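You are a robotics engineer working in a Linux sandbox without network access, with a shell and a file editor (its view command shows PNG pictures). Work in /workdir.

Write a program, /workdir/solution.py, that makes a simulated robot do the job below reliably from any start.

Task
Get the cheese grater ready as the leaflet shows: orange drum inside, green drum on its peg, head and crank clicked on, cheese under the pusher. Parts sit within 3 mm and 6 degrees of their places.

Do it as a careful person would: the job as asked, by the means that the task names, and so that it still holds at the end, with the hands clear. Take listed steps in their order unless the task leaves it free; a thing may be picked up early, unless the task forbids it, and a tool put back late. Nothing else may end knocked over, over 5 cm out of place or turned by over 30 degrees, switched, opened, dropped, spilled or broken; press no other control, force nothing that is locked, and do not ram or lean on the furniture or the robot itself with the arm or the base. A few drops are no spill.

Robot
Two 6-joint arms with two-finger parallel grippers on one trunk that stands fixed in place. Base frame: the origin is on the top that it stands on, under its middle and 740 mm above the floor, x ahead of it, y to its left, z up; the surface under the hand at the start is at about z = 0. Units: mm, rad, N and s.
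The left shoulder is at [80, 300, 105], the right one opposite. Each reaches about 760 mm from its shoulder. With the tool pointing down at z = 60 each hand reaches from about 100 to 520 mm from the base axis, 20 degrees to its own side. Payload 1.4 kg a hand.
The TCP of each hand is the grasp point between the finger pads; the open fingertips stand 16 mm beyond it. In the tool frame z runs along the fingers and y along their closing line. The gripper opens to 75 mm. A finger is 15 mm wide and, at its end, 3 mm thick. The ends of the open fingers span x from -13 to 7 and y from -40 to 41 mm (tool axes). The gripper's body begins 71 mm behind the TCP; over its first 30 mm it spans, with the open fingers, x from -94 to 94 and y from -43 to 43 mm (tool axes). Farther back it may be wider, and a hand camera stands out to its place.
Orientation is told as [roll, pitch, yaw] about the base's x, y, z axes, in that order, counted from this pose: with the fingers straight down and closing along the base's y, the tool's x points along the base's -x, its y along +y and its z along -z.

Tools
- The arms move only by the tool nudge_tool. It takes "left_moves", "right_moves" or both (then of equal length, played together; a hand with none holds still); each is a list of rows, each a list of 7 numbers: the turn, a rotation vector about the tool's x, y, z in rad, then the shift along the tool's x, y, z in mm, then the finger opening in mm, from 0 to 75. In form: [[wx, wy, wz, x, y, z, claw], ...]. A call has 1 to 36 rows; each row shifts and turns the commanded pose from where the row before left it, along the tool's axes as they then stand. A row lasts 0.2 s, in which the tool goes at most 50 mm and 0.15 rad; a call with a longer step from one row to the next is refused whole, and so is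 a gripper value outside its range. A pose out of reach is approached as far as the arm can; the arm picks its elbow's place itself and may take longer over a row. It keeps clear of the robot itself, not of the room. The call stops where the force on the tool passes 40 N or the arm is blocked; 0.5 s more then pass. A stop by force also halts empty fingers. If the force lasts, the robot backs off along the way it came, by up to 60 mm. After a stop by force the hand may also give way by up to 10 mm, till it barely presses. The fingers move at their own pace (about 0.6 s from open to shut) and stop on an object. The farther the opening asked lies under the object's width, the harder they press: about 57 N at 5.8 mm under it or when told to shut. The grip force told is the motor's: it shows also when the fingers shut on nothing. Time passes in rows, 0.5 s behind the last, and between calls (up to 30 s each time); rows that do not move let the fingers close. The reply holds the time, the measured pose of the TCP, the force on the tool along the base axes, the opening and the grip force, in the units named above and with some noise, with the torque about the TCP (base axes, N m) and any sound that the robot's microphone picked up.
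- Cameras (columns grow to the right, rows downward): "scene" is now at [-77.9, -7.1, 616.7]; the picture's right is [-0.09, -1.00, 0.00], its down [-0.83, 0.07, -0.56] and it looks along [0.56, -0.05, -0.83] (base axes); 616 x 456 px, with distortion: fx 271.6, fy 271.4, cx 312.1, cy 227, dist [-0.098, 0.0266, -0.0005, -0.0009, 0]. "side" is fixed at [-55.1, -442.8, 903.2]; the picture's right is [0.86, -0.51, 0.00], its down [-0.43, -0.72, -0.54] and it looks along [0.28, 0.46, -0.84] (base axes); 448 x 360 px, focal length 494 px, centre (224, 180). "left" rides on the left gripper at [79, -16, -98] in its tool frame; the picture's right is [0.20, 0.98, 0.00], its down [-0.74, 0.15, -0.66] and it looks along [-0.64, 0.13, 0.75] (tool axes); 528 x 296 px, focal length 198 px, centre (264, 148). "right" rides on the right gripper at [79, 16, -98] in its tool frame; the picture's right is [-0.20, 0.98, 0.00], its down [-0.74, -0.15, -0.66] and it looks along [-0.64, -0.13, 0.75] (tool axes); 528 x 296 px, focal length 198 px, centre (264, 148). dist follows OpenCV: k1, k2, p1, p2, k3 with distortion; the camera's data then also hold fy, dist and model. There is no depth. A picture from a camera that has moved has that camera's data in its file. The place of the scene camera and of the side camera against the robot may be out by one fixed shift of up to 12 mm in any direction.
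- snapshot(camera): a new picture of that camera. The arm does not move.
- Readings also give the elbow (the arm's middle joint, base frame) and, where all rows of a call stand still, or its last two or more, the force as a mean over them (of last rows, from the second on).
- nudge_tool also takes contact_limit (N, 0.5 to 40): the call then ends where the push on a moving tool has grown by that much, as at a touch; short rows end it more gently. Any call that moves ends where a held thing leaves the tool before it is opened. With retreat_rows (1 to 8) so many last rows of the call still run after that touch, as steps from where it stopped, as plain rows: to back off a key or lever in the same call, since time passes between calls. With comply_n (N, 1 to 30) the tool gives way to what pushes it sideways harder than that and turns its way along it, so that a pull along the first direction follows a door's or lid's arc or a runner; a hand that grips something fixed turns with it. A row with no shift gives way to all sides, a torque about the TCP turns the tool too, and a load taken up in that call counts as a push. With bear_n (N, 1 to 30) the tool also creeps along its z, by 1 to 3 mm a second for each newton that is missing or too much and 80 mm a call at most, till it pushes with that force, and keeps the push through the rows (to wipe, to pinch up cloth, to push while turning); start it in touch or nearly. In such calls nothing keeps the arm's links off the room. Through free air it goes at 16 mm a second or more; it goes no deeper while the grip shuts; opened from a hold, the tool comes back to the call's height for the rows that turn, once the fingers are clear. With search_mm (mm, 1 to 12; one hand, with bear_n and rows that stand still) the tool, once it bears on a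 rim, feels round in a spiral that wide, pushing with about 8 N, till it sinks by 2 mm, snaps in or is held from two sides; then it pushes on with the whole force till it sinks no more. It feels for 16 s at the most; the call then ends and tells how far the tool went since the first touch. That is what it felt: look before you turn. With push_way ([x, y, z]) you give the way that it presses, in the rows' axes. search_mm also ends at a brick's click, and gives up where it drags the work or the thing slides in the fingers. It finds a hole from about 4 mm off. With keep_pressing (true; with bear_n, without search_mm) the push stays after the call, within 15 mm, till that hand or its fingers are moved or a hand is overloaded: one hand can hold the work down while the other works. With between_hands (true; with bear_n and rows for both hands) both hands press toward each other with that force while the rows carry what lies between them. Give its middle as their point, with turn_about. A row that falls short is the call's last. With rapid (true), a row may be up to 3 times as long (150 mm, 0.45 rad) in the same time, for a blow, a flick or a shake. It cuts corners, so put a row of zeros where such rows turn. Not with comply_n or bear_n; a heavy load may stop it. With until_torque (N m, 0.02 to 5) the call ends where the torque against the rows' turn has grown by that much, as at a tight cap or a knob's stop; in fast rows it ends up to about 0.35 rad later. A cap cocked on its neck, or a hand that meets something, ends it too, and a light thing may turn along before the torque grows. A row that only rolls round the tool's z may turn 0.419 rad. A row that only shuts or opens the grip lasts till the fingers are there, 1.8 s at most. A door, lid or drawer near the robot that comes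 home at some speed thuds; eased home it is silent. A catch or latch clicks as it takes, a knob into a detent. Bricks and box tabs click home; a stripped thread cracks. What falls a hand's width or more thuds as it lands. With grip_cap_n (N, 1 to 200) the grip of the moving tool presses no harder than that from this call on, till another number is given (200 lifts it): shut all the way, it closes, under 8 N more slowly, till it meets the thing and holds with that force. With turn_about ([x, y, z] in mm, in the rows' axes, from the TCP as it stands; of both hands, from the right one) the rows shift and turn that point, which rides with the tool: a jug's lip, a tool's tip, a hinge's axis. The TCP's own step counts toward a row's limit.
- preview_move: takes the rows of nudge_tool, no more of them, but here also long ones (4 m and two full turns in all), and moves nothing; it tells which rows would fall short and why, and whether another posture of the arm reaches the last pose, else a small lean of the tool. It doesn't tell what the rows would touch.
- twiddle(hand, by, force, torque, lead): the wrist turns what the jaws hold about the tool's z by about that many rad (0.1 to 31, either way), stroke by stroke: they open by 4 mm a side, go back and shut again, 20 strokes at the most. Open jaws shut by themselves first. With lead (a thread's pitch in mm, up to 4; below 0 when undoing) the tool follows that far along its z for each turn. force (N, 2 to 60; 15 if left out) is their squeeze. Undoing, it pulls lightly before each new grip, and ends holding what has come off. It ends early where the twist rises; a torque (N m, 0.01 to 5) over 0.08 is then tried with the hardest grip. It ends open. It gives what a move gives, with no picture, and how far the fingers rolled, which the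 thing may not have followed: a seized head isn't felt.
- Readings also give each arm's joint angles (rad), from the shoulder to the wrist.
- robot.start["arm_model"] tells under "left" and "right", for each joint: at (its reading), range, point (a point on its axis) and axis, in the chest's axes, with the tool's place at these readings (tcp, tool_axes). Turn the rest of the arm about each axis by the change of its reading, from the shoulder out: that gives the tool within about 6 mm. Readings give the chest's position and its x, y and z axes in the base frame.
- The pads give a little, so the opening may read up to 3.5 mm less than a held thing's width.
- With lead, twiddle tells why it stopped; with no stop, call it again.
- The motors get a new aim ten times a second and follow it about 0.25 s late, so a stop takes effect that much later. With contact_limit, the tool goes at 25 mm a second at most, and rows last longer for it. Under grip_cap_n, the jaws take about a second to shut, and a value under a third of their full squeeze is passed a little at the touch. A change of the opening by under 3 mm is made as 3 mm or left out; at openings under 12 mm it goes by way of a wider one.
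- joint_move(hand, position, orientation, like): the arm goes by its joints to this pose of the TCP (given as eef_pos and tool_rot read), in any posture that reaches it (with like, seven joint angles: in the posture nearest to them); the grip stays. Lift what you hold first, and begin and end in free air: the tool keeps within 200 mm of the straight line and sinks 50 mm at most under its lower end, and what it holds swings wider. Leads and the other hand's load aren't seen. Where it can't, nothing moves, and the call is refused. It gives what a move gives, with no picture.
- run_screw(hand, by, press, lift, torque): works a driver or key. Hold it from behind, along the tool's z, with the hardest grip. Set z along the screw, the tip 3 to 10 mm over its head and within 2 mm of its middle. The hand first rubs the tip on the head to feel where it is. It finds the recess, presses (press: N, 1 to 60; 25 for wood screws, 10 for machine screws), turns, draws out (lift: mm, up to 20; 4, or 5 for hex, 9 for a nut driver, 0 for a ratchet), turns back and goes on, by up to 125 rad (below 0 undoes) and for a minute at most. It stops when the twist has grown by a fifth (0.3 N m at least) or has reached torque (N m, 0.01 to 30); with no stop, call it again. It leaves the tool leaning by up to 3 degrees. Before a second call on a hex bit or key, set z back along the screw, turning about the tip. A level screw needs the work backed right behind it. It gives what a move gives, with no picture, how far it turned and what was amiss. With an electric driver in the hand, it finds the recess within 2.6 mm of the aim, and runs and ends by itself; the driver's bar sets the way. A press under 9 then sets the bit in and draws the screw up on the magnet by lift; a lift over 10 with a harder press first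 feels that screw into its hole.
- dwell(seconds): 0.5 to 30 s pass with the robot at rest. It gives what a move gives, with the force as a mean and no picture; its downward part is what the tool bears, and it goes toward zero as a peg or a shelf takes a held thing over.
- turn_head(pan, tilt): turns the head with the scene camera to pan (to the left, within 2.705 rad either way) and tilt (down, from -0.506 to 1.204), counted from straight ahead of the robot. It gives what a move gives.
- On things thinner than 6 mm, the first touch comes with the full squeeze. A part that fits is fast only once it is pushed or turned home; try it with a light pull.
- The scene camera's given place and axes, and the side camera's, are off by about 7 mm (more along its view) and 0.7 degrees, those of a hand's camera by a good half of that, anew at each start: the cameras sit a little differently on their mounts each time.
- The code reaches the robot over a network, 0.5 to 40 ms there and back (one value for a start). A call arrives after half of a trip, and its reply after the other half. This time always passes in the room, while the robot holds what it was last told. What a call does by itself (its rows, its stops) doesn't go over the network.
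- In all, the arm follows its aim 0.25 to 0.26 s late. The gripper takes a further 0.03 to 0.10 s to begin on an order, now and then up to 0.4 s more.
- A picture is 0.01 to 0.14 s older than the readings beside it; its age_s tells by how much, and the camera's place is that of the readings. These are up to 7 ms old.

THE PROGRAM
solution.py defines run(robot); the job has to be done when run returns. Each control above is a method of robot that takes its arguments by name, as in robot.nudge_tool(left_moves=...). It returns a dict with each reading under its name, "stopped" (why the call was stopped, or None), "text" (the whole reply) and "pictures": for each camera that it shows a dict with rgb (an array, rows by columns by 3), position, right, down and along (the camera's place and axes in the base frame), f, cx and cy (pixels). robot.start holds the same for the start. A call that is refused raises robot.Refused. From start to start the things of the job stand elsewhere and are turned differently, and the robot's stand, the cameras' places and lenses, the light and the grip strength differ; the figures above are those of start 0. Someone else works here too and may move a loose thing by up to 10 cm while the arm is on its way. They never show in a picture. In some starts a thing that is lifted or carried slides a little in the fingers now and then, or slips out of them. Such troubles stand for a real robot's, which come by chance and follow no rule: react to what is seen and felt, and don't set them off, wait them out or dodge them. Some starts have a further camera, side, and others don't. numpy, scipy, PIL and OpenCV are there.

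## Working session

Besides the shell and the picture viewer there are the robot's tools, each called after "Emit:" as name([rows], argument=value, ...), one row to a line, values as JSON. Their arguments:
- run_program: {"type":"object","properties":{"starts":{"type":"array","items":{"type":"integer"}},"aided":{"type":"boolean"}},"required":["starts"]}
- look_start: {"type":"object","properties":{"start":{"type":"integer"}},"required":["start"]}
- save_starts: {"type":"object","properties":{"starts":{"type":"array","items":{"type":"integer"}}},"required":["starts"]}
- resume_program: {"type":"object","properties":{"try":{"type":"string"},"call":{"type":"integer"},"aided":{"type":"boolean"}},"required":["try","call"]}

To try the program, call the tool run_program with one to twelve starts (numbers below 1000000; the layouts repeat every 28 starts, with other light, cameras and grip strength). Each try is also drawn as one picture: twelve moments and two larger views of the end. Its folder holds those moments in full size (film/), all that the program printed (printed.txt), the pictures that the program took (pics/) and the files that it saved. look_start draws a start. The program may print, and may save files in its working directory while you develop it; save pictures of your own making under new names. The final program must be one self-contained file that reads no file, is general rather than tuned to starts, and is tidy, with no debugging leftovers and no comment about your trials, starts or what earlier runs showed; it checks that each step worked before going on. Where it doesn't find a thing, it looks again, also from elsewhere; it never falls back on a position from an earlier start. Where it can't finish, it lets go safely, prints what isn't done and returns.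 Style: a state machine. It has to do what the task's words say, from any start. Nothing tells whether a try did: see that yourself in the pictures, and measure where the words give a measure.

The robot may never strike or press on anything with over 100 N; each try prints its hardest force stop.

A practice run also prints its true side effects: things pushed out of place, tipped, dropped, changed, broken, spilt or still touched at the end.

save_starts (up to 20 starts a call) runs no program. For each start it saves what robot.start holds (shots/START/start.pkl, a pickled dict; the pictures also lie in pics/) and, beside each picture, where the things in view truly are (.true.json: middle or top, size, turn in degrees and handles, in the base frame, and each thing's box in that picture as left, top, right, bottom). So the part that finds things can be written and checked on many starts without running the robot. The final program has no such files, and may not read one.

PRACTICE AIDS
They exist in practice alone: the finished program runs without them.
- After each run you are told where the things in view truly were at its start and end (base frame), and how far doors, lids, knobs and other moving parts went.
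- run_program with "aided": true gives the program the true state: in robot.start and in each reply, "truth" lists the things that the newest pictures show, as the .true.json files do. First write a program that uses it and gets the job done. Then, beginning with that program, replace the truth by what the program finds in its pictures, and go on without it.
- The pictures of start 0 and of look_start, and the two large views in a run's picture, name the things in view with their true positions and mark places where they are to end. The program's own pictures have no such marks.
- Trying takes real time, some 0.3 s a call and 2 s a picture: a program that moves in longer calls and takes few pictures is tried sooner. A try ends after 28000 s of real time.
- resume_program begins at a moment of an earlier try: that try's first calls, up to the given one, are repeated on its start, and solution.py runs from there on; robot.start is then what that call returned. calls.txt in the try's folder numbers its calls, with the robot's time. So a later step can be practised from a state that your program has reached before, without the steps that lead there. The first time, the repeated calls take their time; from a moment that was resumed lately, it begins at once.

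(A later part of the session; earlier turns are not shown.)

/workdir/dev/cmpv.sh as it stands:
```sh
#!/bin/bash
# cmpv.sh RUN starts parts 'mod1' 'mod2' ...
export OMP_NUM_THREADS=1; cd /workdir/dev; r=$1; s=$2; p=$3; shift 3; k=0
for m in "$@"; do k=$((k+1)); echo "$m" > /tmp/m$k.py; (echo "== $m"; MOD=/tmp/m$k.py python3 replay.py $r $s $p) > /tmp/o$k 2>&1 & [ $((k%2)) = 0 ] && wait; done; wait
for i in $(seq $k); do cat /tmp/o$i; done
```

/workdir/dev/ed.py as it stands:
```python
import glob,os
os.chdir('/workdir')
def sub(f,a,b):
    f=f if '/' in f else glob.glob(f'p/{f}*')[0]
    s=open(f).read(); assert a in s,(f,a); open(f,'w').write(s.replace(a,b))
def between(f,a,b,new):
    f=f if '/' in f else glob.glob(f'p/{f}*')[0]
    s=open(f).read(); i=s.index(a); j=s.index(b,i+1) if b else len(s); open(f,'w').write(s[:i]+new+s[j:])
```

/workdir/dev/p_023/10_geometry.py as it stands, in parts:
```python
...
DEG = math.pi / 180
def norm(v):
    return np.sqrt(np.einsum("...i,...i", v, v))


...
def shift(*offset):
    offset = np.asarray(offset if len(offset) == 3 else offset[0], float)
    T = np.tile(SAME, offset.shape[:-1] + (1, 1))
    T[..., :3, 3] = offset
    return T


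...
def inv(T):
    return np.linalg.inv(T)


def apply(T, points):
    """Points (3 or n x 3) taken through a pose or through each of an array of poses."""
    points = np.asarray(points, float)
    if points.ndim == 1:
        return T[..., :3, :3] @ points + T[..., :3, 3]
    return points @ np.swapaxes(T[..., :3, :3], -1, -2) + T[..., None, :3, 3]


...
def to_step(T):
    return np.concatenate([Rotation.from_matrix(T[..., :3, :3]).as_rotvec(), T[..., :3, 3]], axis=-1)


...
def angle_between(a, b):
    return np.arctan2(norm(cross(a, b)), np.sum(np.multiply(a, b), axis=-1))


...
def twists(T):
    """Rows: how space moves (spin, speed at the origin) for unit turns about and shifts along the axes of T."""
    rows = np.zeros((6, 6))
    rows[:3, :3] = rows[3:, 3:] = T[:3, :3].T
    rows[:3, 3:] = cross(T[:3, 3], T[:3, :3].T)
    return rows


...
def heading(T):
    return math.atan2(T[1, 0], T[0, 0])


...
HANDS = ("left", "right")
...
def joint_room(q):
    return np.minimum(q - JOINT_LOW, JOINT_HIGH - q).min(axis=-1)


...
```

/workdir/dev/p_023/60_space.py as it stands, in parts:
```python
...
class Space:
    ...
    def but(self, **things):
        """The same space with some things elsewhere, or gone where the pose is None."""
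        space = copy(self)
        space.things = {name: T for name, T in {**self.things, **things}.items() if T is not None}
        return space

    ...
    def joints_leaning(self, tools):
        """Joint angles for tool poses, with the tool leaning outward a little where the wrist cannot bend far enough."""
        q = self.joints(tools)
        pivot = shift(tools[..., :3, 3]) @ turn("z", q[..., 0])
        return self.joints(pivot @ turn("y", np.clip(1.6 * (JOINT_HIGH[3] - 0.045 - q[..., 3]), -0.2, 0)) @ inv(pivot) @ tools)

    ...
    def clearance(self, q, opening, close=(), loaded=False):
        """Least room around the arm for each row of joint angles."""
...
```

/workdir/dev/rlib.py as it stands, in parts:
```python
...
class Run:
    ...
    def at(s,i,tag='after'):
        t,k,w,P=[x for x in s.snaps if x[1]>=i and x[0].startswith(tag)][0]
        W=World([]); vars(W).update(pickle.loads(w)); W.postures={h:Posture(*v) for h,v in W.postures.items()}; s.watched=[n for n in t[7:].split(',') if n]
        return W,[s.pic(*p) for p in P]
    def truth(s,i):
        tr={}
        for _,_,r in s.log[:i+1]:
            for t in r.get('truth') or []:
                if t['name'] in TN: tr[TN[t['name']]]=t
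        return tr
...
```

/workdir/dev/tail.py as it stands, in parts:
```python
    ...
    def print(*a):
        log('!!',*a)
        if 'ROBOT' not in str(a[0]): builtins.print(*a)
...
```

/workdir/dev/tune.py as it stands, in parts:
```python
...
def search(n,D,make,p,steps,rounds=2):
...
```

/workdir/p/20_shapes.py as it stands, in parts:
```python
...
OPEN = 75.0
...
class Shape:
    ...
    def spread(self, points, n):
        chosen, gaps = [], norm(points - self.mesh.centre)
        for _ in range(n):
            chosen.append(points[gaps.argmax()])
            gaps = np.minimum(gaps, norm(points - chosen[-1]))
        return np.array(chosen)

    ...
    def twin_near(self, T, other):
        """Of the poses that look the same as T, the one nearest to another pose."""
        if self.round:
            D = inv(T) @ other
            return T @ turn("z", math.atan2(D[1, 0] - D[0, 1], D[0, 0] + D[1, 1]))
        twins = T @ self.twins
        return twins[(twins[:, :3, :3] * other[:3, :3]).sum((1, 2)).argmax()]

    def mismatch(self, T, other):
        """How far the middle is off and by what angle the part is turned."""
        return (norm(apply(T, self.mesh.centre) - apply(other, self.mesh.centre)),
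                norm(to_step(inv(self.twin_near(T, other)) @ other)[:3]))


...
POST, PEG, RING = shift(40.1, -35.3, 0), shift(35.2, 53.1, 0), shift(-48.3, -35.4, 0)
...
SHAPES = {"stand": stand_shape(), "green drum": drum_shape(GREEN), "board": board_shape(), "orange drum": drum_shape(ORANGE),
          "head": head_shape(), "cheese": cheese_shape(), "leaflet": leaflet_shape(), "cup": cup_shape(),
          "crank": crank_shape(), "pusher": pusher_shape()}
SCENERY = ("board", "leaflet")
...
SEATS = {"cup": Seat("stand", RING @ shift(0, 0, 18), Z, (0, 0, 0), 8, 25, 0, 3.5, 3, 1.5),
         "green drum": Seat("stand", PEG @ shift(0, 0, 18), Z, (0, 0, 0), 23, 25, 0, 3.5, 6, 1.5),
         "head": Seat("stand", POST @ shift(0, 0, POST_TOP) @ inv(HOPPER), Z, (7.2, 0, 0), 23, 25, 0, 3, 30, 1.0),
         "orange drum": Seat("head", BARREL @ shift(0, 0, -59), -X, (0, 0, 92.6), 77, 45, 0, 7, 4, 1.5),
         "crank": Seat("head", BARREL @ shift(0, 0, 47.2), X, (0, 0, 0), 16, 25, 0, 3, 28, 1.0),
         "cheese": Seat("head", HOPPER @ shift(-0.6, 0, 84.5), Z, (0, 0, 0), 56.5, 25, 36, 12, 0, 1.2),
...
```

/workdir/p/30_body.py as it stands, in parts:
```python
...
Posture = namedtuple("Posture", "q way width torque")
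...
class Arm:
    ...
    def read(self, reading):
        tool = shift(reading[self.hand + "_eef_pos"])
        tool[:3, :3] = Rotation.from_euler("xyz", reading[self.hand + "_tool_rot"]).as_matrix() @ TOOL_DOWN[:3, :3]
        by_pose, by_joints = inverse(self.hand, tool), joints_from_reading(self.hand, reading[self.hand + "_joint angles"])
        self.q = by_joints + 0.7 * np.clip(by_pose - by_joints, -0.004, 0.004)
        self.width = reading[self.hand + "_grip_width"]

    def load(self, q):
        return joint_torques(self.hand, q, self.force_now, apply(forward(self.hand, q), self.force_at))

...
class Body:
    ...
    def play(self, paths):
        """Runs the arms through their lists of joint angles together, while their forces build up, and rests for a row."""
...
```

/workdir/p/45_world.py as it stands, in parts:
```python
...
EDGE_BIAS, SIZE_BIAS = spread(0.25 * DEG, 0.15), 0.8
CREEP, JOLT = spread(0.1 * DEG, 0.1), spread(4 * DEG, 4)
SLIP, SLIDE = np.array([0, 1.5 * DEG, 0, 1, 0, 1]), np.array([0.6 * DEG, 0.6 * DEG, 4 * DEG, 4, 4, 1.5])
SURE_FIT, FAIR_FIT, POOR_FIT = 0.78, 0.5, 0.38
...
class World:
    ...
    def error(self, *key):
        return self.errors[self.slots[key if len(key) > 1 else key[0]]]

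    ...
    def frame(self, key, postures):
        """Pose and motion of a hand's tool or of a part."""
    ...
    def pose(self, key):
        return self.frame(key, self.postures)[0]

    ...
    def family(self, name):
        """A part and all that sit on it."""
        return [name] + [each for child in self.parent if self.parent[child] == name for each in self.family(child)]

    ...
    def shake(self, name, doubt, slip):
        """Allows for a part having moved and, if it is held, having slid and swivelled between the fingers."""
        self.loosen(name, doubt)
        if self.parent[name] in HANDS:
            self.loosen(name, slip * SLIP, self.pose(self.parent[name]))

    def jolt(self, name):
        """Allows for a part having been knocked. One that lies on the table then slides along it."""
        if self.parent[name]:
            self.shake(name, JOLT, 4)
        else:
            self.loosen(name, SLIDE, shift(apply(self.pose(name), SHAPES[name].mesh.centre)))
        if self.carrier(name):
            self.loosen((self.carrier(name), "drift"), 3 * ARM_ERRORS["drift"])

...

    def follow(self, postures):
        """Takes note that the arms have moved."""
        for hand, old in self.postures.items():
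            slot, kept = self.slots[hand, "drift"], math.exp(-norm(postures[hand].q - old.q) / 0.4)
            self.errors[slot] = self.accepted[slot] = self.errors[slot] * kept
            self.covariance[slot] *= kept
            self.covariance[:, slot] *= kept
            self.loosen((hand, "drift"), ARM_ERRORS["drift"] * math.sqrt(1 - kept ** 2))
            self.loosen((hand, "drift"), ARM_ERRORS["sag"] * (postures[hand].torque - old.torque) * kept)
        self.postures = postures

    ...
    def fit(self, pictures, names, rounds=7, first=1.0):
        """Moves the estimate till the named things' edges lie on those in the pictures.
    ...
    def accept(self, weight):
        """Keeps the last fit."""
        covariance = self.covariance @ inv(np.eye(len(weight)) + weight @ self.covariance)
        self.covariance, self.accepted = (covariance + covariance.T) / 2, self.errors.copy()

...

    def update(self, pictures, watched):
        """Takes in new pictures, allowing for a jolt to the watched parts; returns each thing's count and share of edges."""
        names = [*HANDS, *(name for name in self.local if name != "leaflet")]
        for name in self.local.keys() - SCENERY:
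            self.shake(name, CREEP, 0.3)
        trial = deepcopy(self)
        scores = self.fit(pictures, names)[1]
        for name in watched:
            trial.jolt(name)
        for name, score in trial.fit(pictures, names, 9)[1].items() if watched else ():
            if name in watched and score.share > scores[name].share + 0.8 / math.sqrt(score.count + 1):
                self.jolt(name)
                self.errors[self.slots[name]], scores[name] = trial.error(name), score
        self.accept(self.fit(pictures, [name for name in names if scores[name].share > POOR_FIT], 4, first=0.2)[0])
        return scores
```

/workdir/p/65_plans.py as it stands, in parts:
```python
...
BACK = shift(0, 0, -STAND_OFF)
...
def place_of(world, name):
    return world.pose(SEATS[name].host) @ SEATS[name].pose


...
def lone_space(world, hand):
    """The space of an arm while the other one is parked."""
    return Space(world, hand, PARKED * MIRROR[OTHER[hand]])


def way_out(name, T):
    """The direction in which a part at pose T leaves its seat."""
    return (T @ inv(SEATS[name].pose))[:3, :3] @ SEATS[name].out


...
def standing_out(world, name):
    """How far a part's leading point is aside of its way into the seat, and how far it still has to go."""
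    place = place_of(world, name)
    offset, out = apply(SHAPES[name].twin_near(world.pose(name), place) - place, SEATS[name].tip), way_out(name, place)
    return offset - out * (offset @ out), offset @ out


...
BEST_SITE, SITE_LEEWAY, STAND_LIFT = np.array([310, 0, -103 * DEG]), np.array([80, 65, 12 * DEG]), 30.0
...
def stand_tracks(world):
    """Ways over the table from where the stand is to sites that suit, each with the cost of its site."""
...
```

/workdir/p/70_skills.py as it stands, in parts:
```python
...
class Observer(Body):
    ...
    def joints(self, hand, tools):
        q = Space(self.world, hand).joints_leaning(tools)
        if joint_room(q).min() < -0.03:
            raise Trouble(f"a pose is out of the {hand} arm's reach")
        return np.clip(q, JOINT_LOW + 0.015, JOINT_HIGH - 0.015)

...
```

```bash
cd /workdir/dev; cat > replay.py <<'EOF'
"""replay.py RUN starts(comma|all) parts: rerun the filter over each seated move; error part-host at mouth | worst inside | after release; tilt errors part/host after release"""
from rlib import *
import re
if os.environ.get('MOD'): exec(open(os.environ['MOD']).read(),vars(sys.modules['plib']))
run=sys.argv[1]; res={}; np.set_printoptions(precision=1)
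for s in sys.argv[2].split(',') if sys.argv[2]!='all' else [d.split('start')[1] for d in sorted(glob.glob(f'/workdir/runs/{int(run):03d}_*'))]:
    R=Run(run,s); ev=pickle.load(open(R.dir+'/events.pkl','rb')); L=open(R.dir+'/trace.txt').read(); seen=set()
    for m in re.finditer(r'TAKE \[(\d+)\] t=\d+ cpu=\d+ ([a-z ]+?) (left|right) seated=True.*?\n(CHOOSE|RECOVER) \[(\d+)\]',L,re.S):
        a,n,b=int(m[1]),m[2],int(m[5])
        if m[4]=='RECOVER' or (sys.argv[3]!='all' and n[:3] not in sys.argv[3]) or n in seen: continue
        seen.add(n); ks=[k for k,x in enumerate(R.snaps) if a<x[1]<=b and x[0].startswith('before')]
        w,_=R.at(R.snaps[ks[0]][1],'before'); mouth=[]; inside=[0]; h=SEATS[n].host; i0=int(re.search(r'RELEASE \[(\d+)',m[0])[1])
        for k0,k in zip([None]+ks,ks):
            if k0 is not None:
                for j,name,args in ev:
                    if k0<j<=k: getattr(w,name)(*(({h:Posture(*v) for h,v in args[0].items()},) if name=='follow' else args))
            if k==ks[-1]: w.local[n]=shift(-SEATS[n].out*SEATS[n].short)@w.local[n]
            _,P=R.at(R.snaps[k][1],'before'); sc=w.update(P,R.watched); aside,o=standing_out(w,n)
            t=R.truth(R.snaps[k][1]); C=lambda n:apply(w.pose(n),SHAPES[n].mesh.centre)
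            e=C(n)-C(h)-(np.array(t[n]['centre'])-t[h]['centre']); u=way_out(n,place_of(w,n)); e-=u*(e@u)
            if len(R.watched)>1 and norm(aside)<12 and SEATS[n].depth-3<o<SEATS[n].depth+16: mouth.append(e)
            elif norm(aside)<12 and o<SEATS[n].depth and R.snaps[k][1]<=i0: inside.append(norm(e))
        te=lambda n:abs(angle_between(w.pose(n)[:3,2],Z)/DEG-t[n]['tilt'])*(n!='cheese')
        r=np.array([norm(np.mean(mouth,0)),max(inside),norm(e),te(n),te(h),norm(aside),SHAPES[n].mismatch(w.pose(n),place_of(w,n))[1]/DEG]); res.setdefault(n,[]).append(r)
        if not os.environ.get('Q'): print(s,n,m[3],r,flush=True)
for n,e in res.items(): e=np.array(e); print(f'{n:12s} mouth,inside,after,tilt,hosttilt,aside,ang: mean',e.mean(0),'max',e.max(0))
EOF
cat > e.py <<'EOF'
from ed import *
sub('45','''        """Allows for a part having been knocked. One that lies on the table then slides along it."""
        if self.parent[name]:''','''        """Allows for a part having been knocked. One that lies on the table by itself then slides along it."""
        if self.parent[name] or name in self.parent.values():''')
sub('45','''    def follow(self''','''    def guide(self, name):
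        """Takes in that a part which has slid well into its seat is held in line by it, but for some play."""
        seat = SEATS[name]
        (T, motion), (host, carried) = self.frame(name, self.postures), self.frame(seat.host, self.postures)
        tip = SHAPES[name].twin_near(T, host @ seat.pose) @ shift(seat.tip)
        off, across = to_step(inv(host @ seat.pose @ shift(seat.tip)) @ tip), [0, 1, 3, 4]
        if seat.push and abs(off[5]) < seat.depth - 8 and norm(off[:2]) < 0.25 and norm(off[3:5]) < 12:
            slopes = ((motion - carried) @ inv(twists(tip)))[:, across]
            gain = self.covariance @ slopes @ inv(slopes.T @ self.covariance @ slopes + np.diag(PLAY[across] ** 2))
            self.accepted = self.errors - gain @ off[across]
            self.errors, self.covariance = self.accepted.copy(), self.covariance - gain @ slopes.T @ self.covariance

    def follow(self''')
sub('45','CREEP, JOLT = spread(0.1 * DEG, 0.1), spread(4 * DEG, 4)','CREEP, PLAY, JOLT = spread(0.1 * DEG, 0.1), spread(1.5 * DEG, 1.2), spread(4 * DEG, 4)')
between('45','    def update(self',None,'''    def update(self, pictures, watched):
        """Takes in new pictures, allowing for a jolt to the watched parts and to those that they sit on.

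        Returns each thing's count and share of edges.
        """
        names = [*HANDS, *(name for name in self.local if name != "leaflet")]
        watched = [name for name in self.local if set(self.family(name)) & set(watched)]
        for name in self.local.keys() - SCENERY:
            self.shake(name, CREEP, 0.3)
        trial = deepcopy(self)
        for name in watched:
            trial.jolt(name)
        for name in filter(self.local.__contains__, SEATS):
            if SEATS[name].host in self.local:
                self.guide(name)
                trial.guide(name)
        scores = self.fit(pictures, names)[1]
        for name, score in trial.fit(pictures, names, 9)[1].items() if watched else ():
            if name in watched and score.share > scores[name].share + 0.8 / math.sqrt(score.count + 1):
                self.jolt(name)
                self.errors[self.slots[name]], scores[name] = trial.error(name), score
        self.accept(self.fit(pictures, [name for name in names if scores[name].share > POOR_FIT], 4, first=0.2)[0])
        return scores


''')
EOF
cp -r ../p p_026; python3 e.py; time bash cmpv.sh 26 all ora 'exec(open("/workdir/dev/p_026/45_world.py").read()); import sys; sys.modules["rlib"].World=World' 'pass'
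```

```text
== exec(open("/workdir/dev/p_026/45_world.py").read()); import sys; sys.modules["rlib"].World=World
1 orange drum left [0.5 0.9 1.4 0.3 0.1 1.1 1.5]
16 orange drum left [1.3 2.2 1.4 0.3 0.2 0.7 0.3]
19 orange drum left [2.3 3.9 2.  0.7 0.9 2.  1.1]
21 orange drum left [0.1 0.9 0.4 0.3 0.2 1.2 0.4]
22 orange drum left [1.  2.2 3.6 0.6 5.  1.9 5.4]
23 orange drum left [2.8 3.1 2.8 2.  1.3 4.2 3.5]
24 orange drum left [1.4 1.5 1.6 0.  1.1 0.1 0.6]
25 orange drum left [0.9 3.7 4.1 4.  0.6 5.1 3.3]
26 orange drum left [1.3 2.7 1.8 1.2 0.2 3.2 3.1]
27 orange drum left [1.4 4.6 2.  1.5 4.3 0.7 5.8]
3 orange drum left [1.5 3.1 2.3 1.5 0.1 2.  1.2]
orange drum  mouth,inside,after,tilt,hosttilt,aside,ang: mean [1.3 2.6 2.1 1.1 1.3 2.  2.4] max [2.8 4.6 4.1 4.  5.  5.1 5.8]
== pass
1 orange drum left [0.6 1.1 1.3 0.3 0.2 0.6 0.9]
16 orange drum left [1.5 2.  1.6 0.3 0.3 0.2 0. ]
19 orange drum left [2.5 2.3 1.  0.1 0.9 0.5 0.1]
21 orange drum left [0.6 1.1 0.9 0.2 0.3 0.5 0.5]
22 orange drum left [1.2 1.  0.4 0.1 0.5 0.8 0.4]
23 orange drum left [1.8 2.2 1.  0.3 0.2 0.6 0.4]
24 orange drum left [1.3 1.4 1.5 0.1 0.7 0.1 0.4]
25 orange drum left [0.8 1.3 1.2 0.8 0.5 0.2 0.7]
26 orange drum left [1.2 2.7 0.2 0.6 0.3 0.7 1.5]
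27 orange drum left [1.2 2.2 2.1 1.7 0.  1.4 1.8]
3 orange drum left [1.6 1.8 1.1 0.7 0.  0.5 0.6]
orange drum  mouth,inside,after,tilt,hosttilt,aside,ang: mean [1.3 1.7 1.1 0.5 0.4 0.6 0.7] max [2.5 2.7 2.1 1.7 0.9 1.4 1.8]
real	2m51.507s
user	2m48.478s
sys	0m1.124s
```

```bash
cd /workdir/dev; export OMP_NUM_THREADS=1; OLD='exec(open("/workdir/dev/p_026/45_world.py").read()); import sys; sys.modules["rlib"].World=World'; (Q=1 bash cmpv.sh 26 all hea,cra,gre,che,pus,cup "$OLD" 'pass' > cmp.out 2>&1 &) ; cat > st.py <<'EOF'
from top import *
for s in sys.argv[1:]:
    w=load(s); sh=SHAPES['stand']; print(s,w.pose('stand')[:2,3],heading(w.pose('stand'))/DEG,'post',(w.pose('stand')@POST)[:2,3],len(list(stand_tracks(w))))
    best=[]
    for c,track in list(stand_tracks(w))[::7]:
        for h in HANDS:
            sp=lone_space(w,h).but(**dict.fromkeys(['stand',*SEATS]))
            for k,g in enumerate(sh.grips):
                ends=np.array([w.pose('stand'),track[-1]])@g.pose
                q=np.vstack([sp.joints(ends),sp.joints(shift(0,0,STAND_LIFT)@track@g.pose),sp.joints_leaning(ends@BACK)])
                best.append((joint_room(q).min(),joint_room(q).argmin(),h,k,q[:2,5],sp.clearance(q,OPEN).min()))
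    for b in sorted(best,key=lambda b:-b[0])[:4]: print(b)
EOF
python3 st.py 136 157
```

```text
136 [ 224.82 -227.38] -131.28296308187132 post [ 171.84 -234.23] 150
(np.float64(0.036231994142790436), np.int64(21), 'right', 2, array([0.06, 0.26]), np.float64(-5.193073272705078))
(np.float64(0.036231994142790436), np.int64(21), 'right', 2, array([0.06, 0.17]), np.float64(-5.193073272705078))
(np.float64(0.036231994142790436), np.int64(21), 'right', 2, array([0.06, 0.11]), np.float64(-5.193073272705078))
(np.float64(0.036231994142790436), np.int64(21), 'right', 2, array([0.06, 0.15]), np.float64(-5.193073272705078))
157 [307.89   3.96] 67.99957589100188 post [355.64  27.91] 171
(np.float64(0.032762992782449984), np.int64(2), 'right', 17, array([ 1.86, -0.7 ]), np.float64(33.560523986816406))
(np.float64(0.032762992782449984), np.int64(2), 'right', 17, array([ 1.86, -0.83]), np.float64(33.560523986816406))
(np.float64(0.032762992782449984), np.int64(2), 'right', 17, array([ 1.86, -0.67]), np.float64(33.560523986816406))
(np.float64(0.032762992782449984), np.int64(2), 'right', 17, array([ 1.86, -0.74]), np.float64(33.560523986816406))
```

```bash
cd /workdir/dev; export OMP_NUM_THREADS=1; pkill -f fake2.py; sleep 200; cat cmp.out; grep -c ready f2.out; grep -v "grater is ready" f2.out | grep -v "^Not"| cut -c1-200 | tail -n +6
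```

```text
104
207: 11 49s [168, 1682] cup~R0 sta~R4 cupR0 greR0 heaL1 ora~R7 oraL2 craR5 choose: no way to grip and place the cheese
```

```bash
cd /workdir && cat dev/cmp.out | tail -40; ps aux | grep -E "python|cmpv" | head; wc -l p/*
```

```text
agent     8498  0.0  0.1   5260  4208 ?        S    09:47   0:00 bash cmpv.sh 26 all hea,cra,gre,che,pus,cup exec(open("/workdir/dev/p_026/45_world.py").read()); import sys; sys.modules["rlib"].World=World pass
agent     8546  0.0  0.0   4320  2636 ?        S    09:51   0:00 grep -E python|cmpv
    20 p/00_head.py
   176 p/10_geometry.py
   363 p/20_shapes.py
   121 p/30_body.py
   103 p/40_pictures.py
   282 p/45_world.py
   149 p/50_finding.py
   150 p/60_space.py
   280 p/65_plans.py
   297 p/70_skills.py
   149 p/80_job.py
     2 p/90_run.py
  2092 total
```

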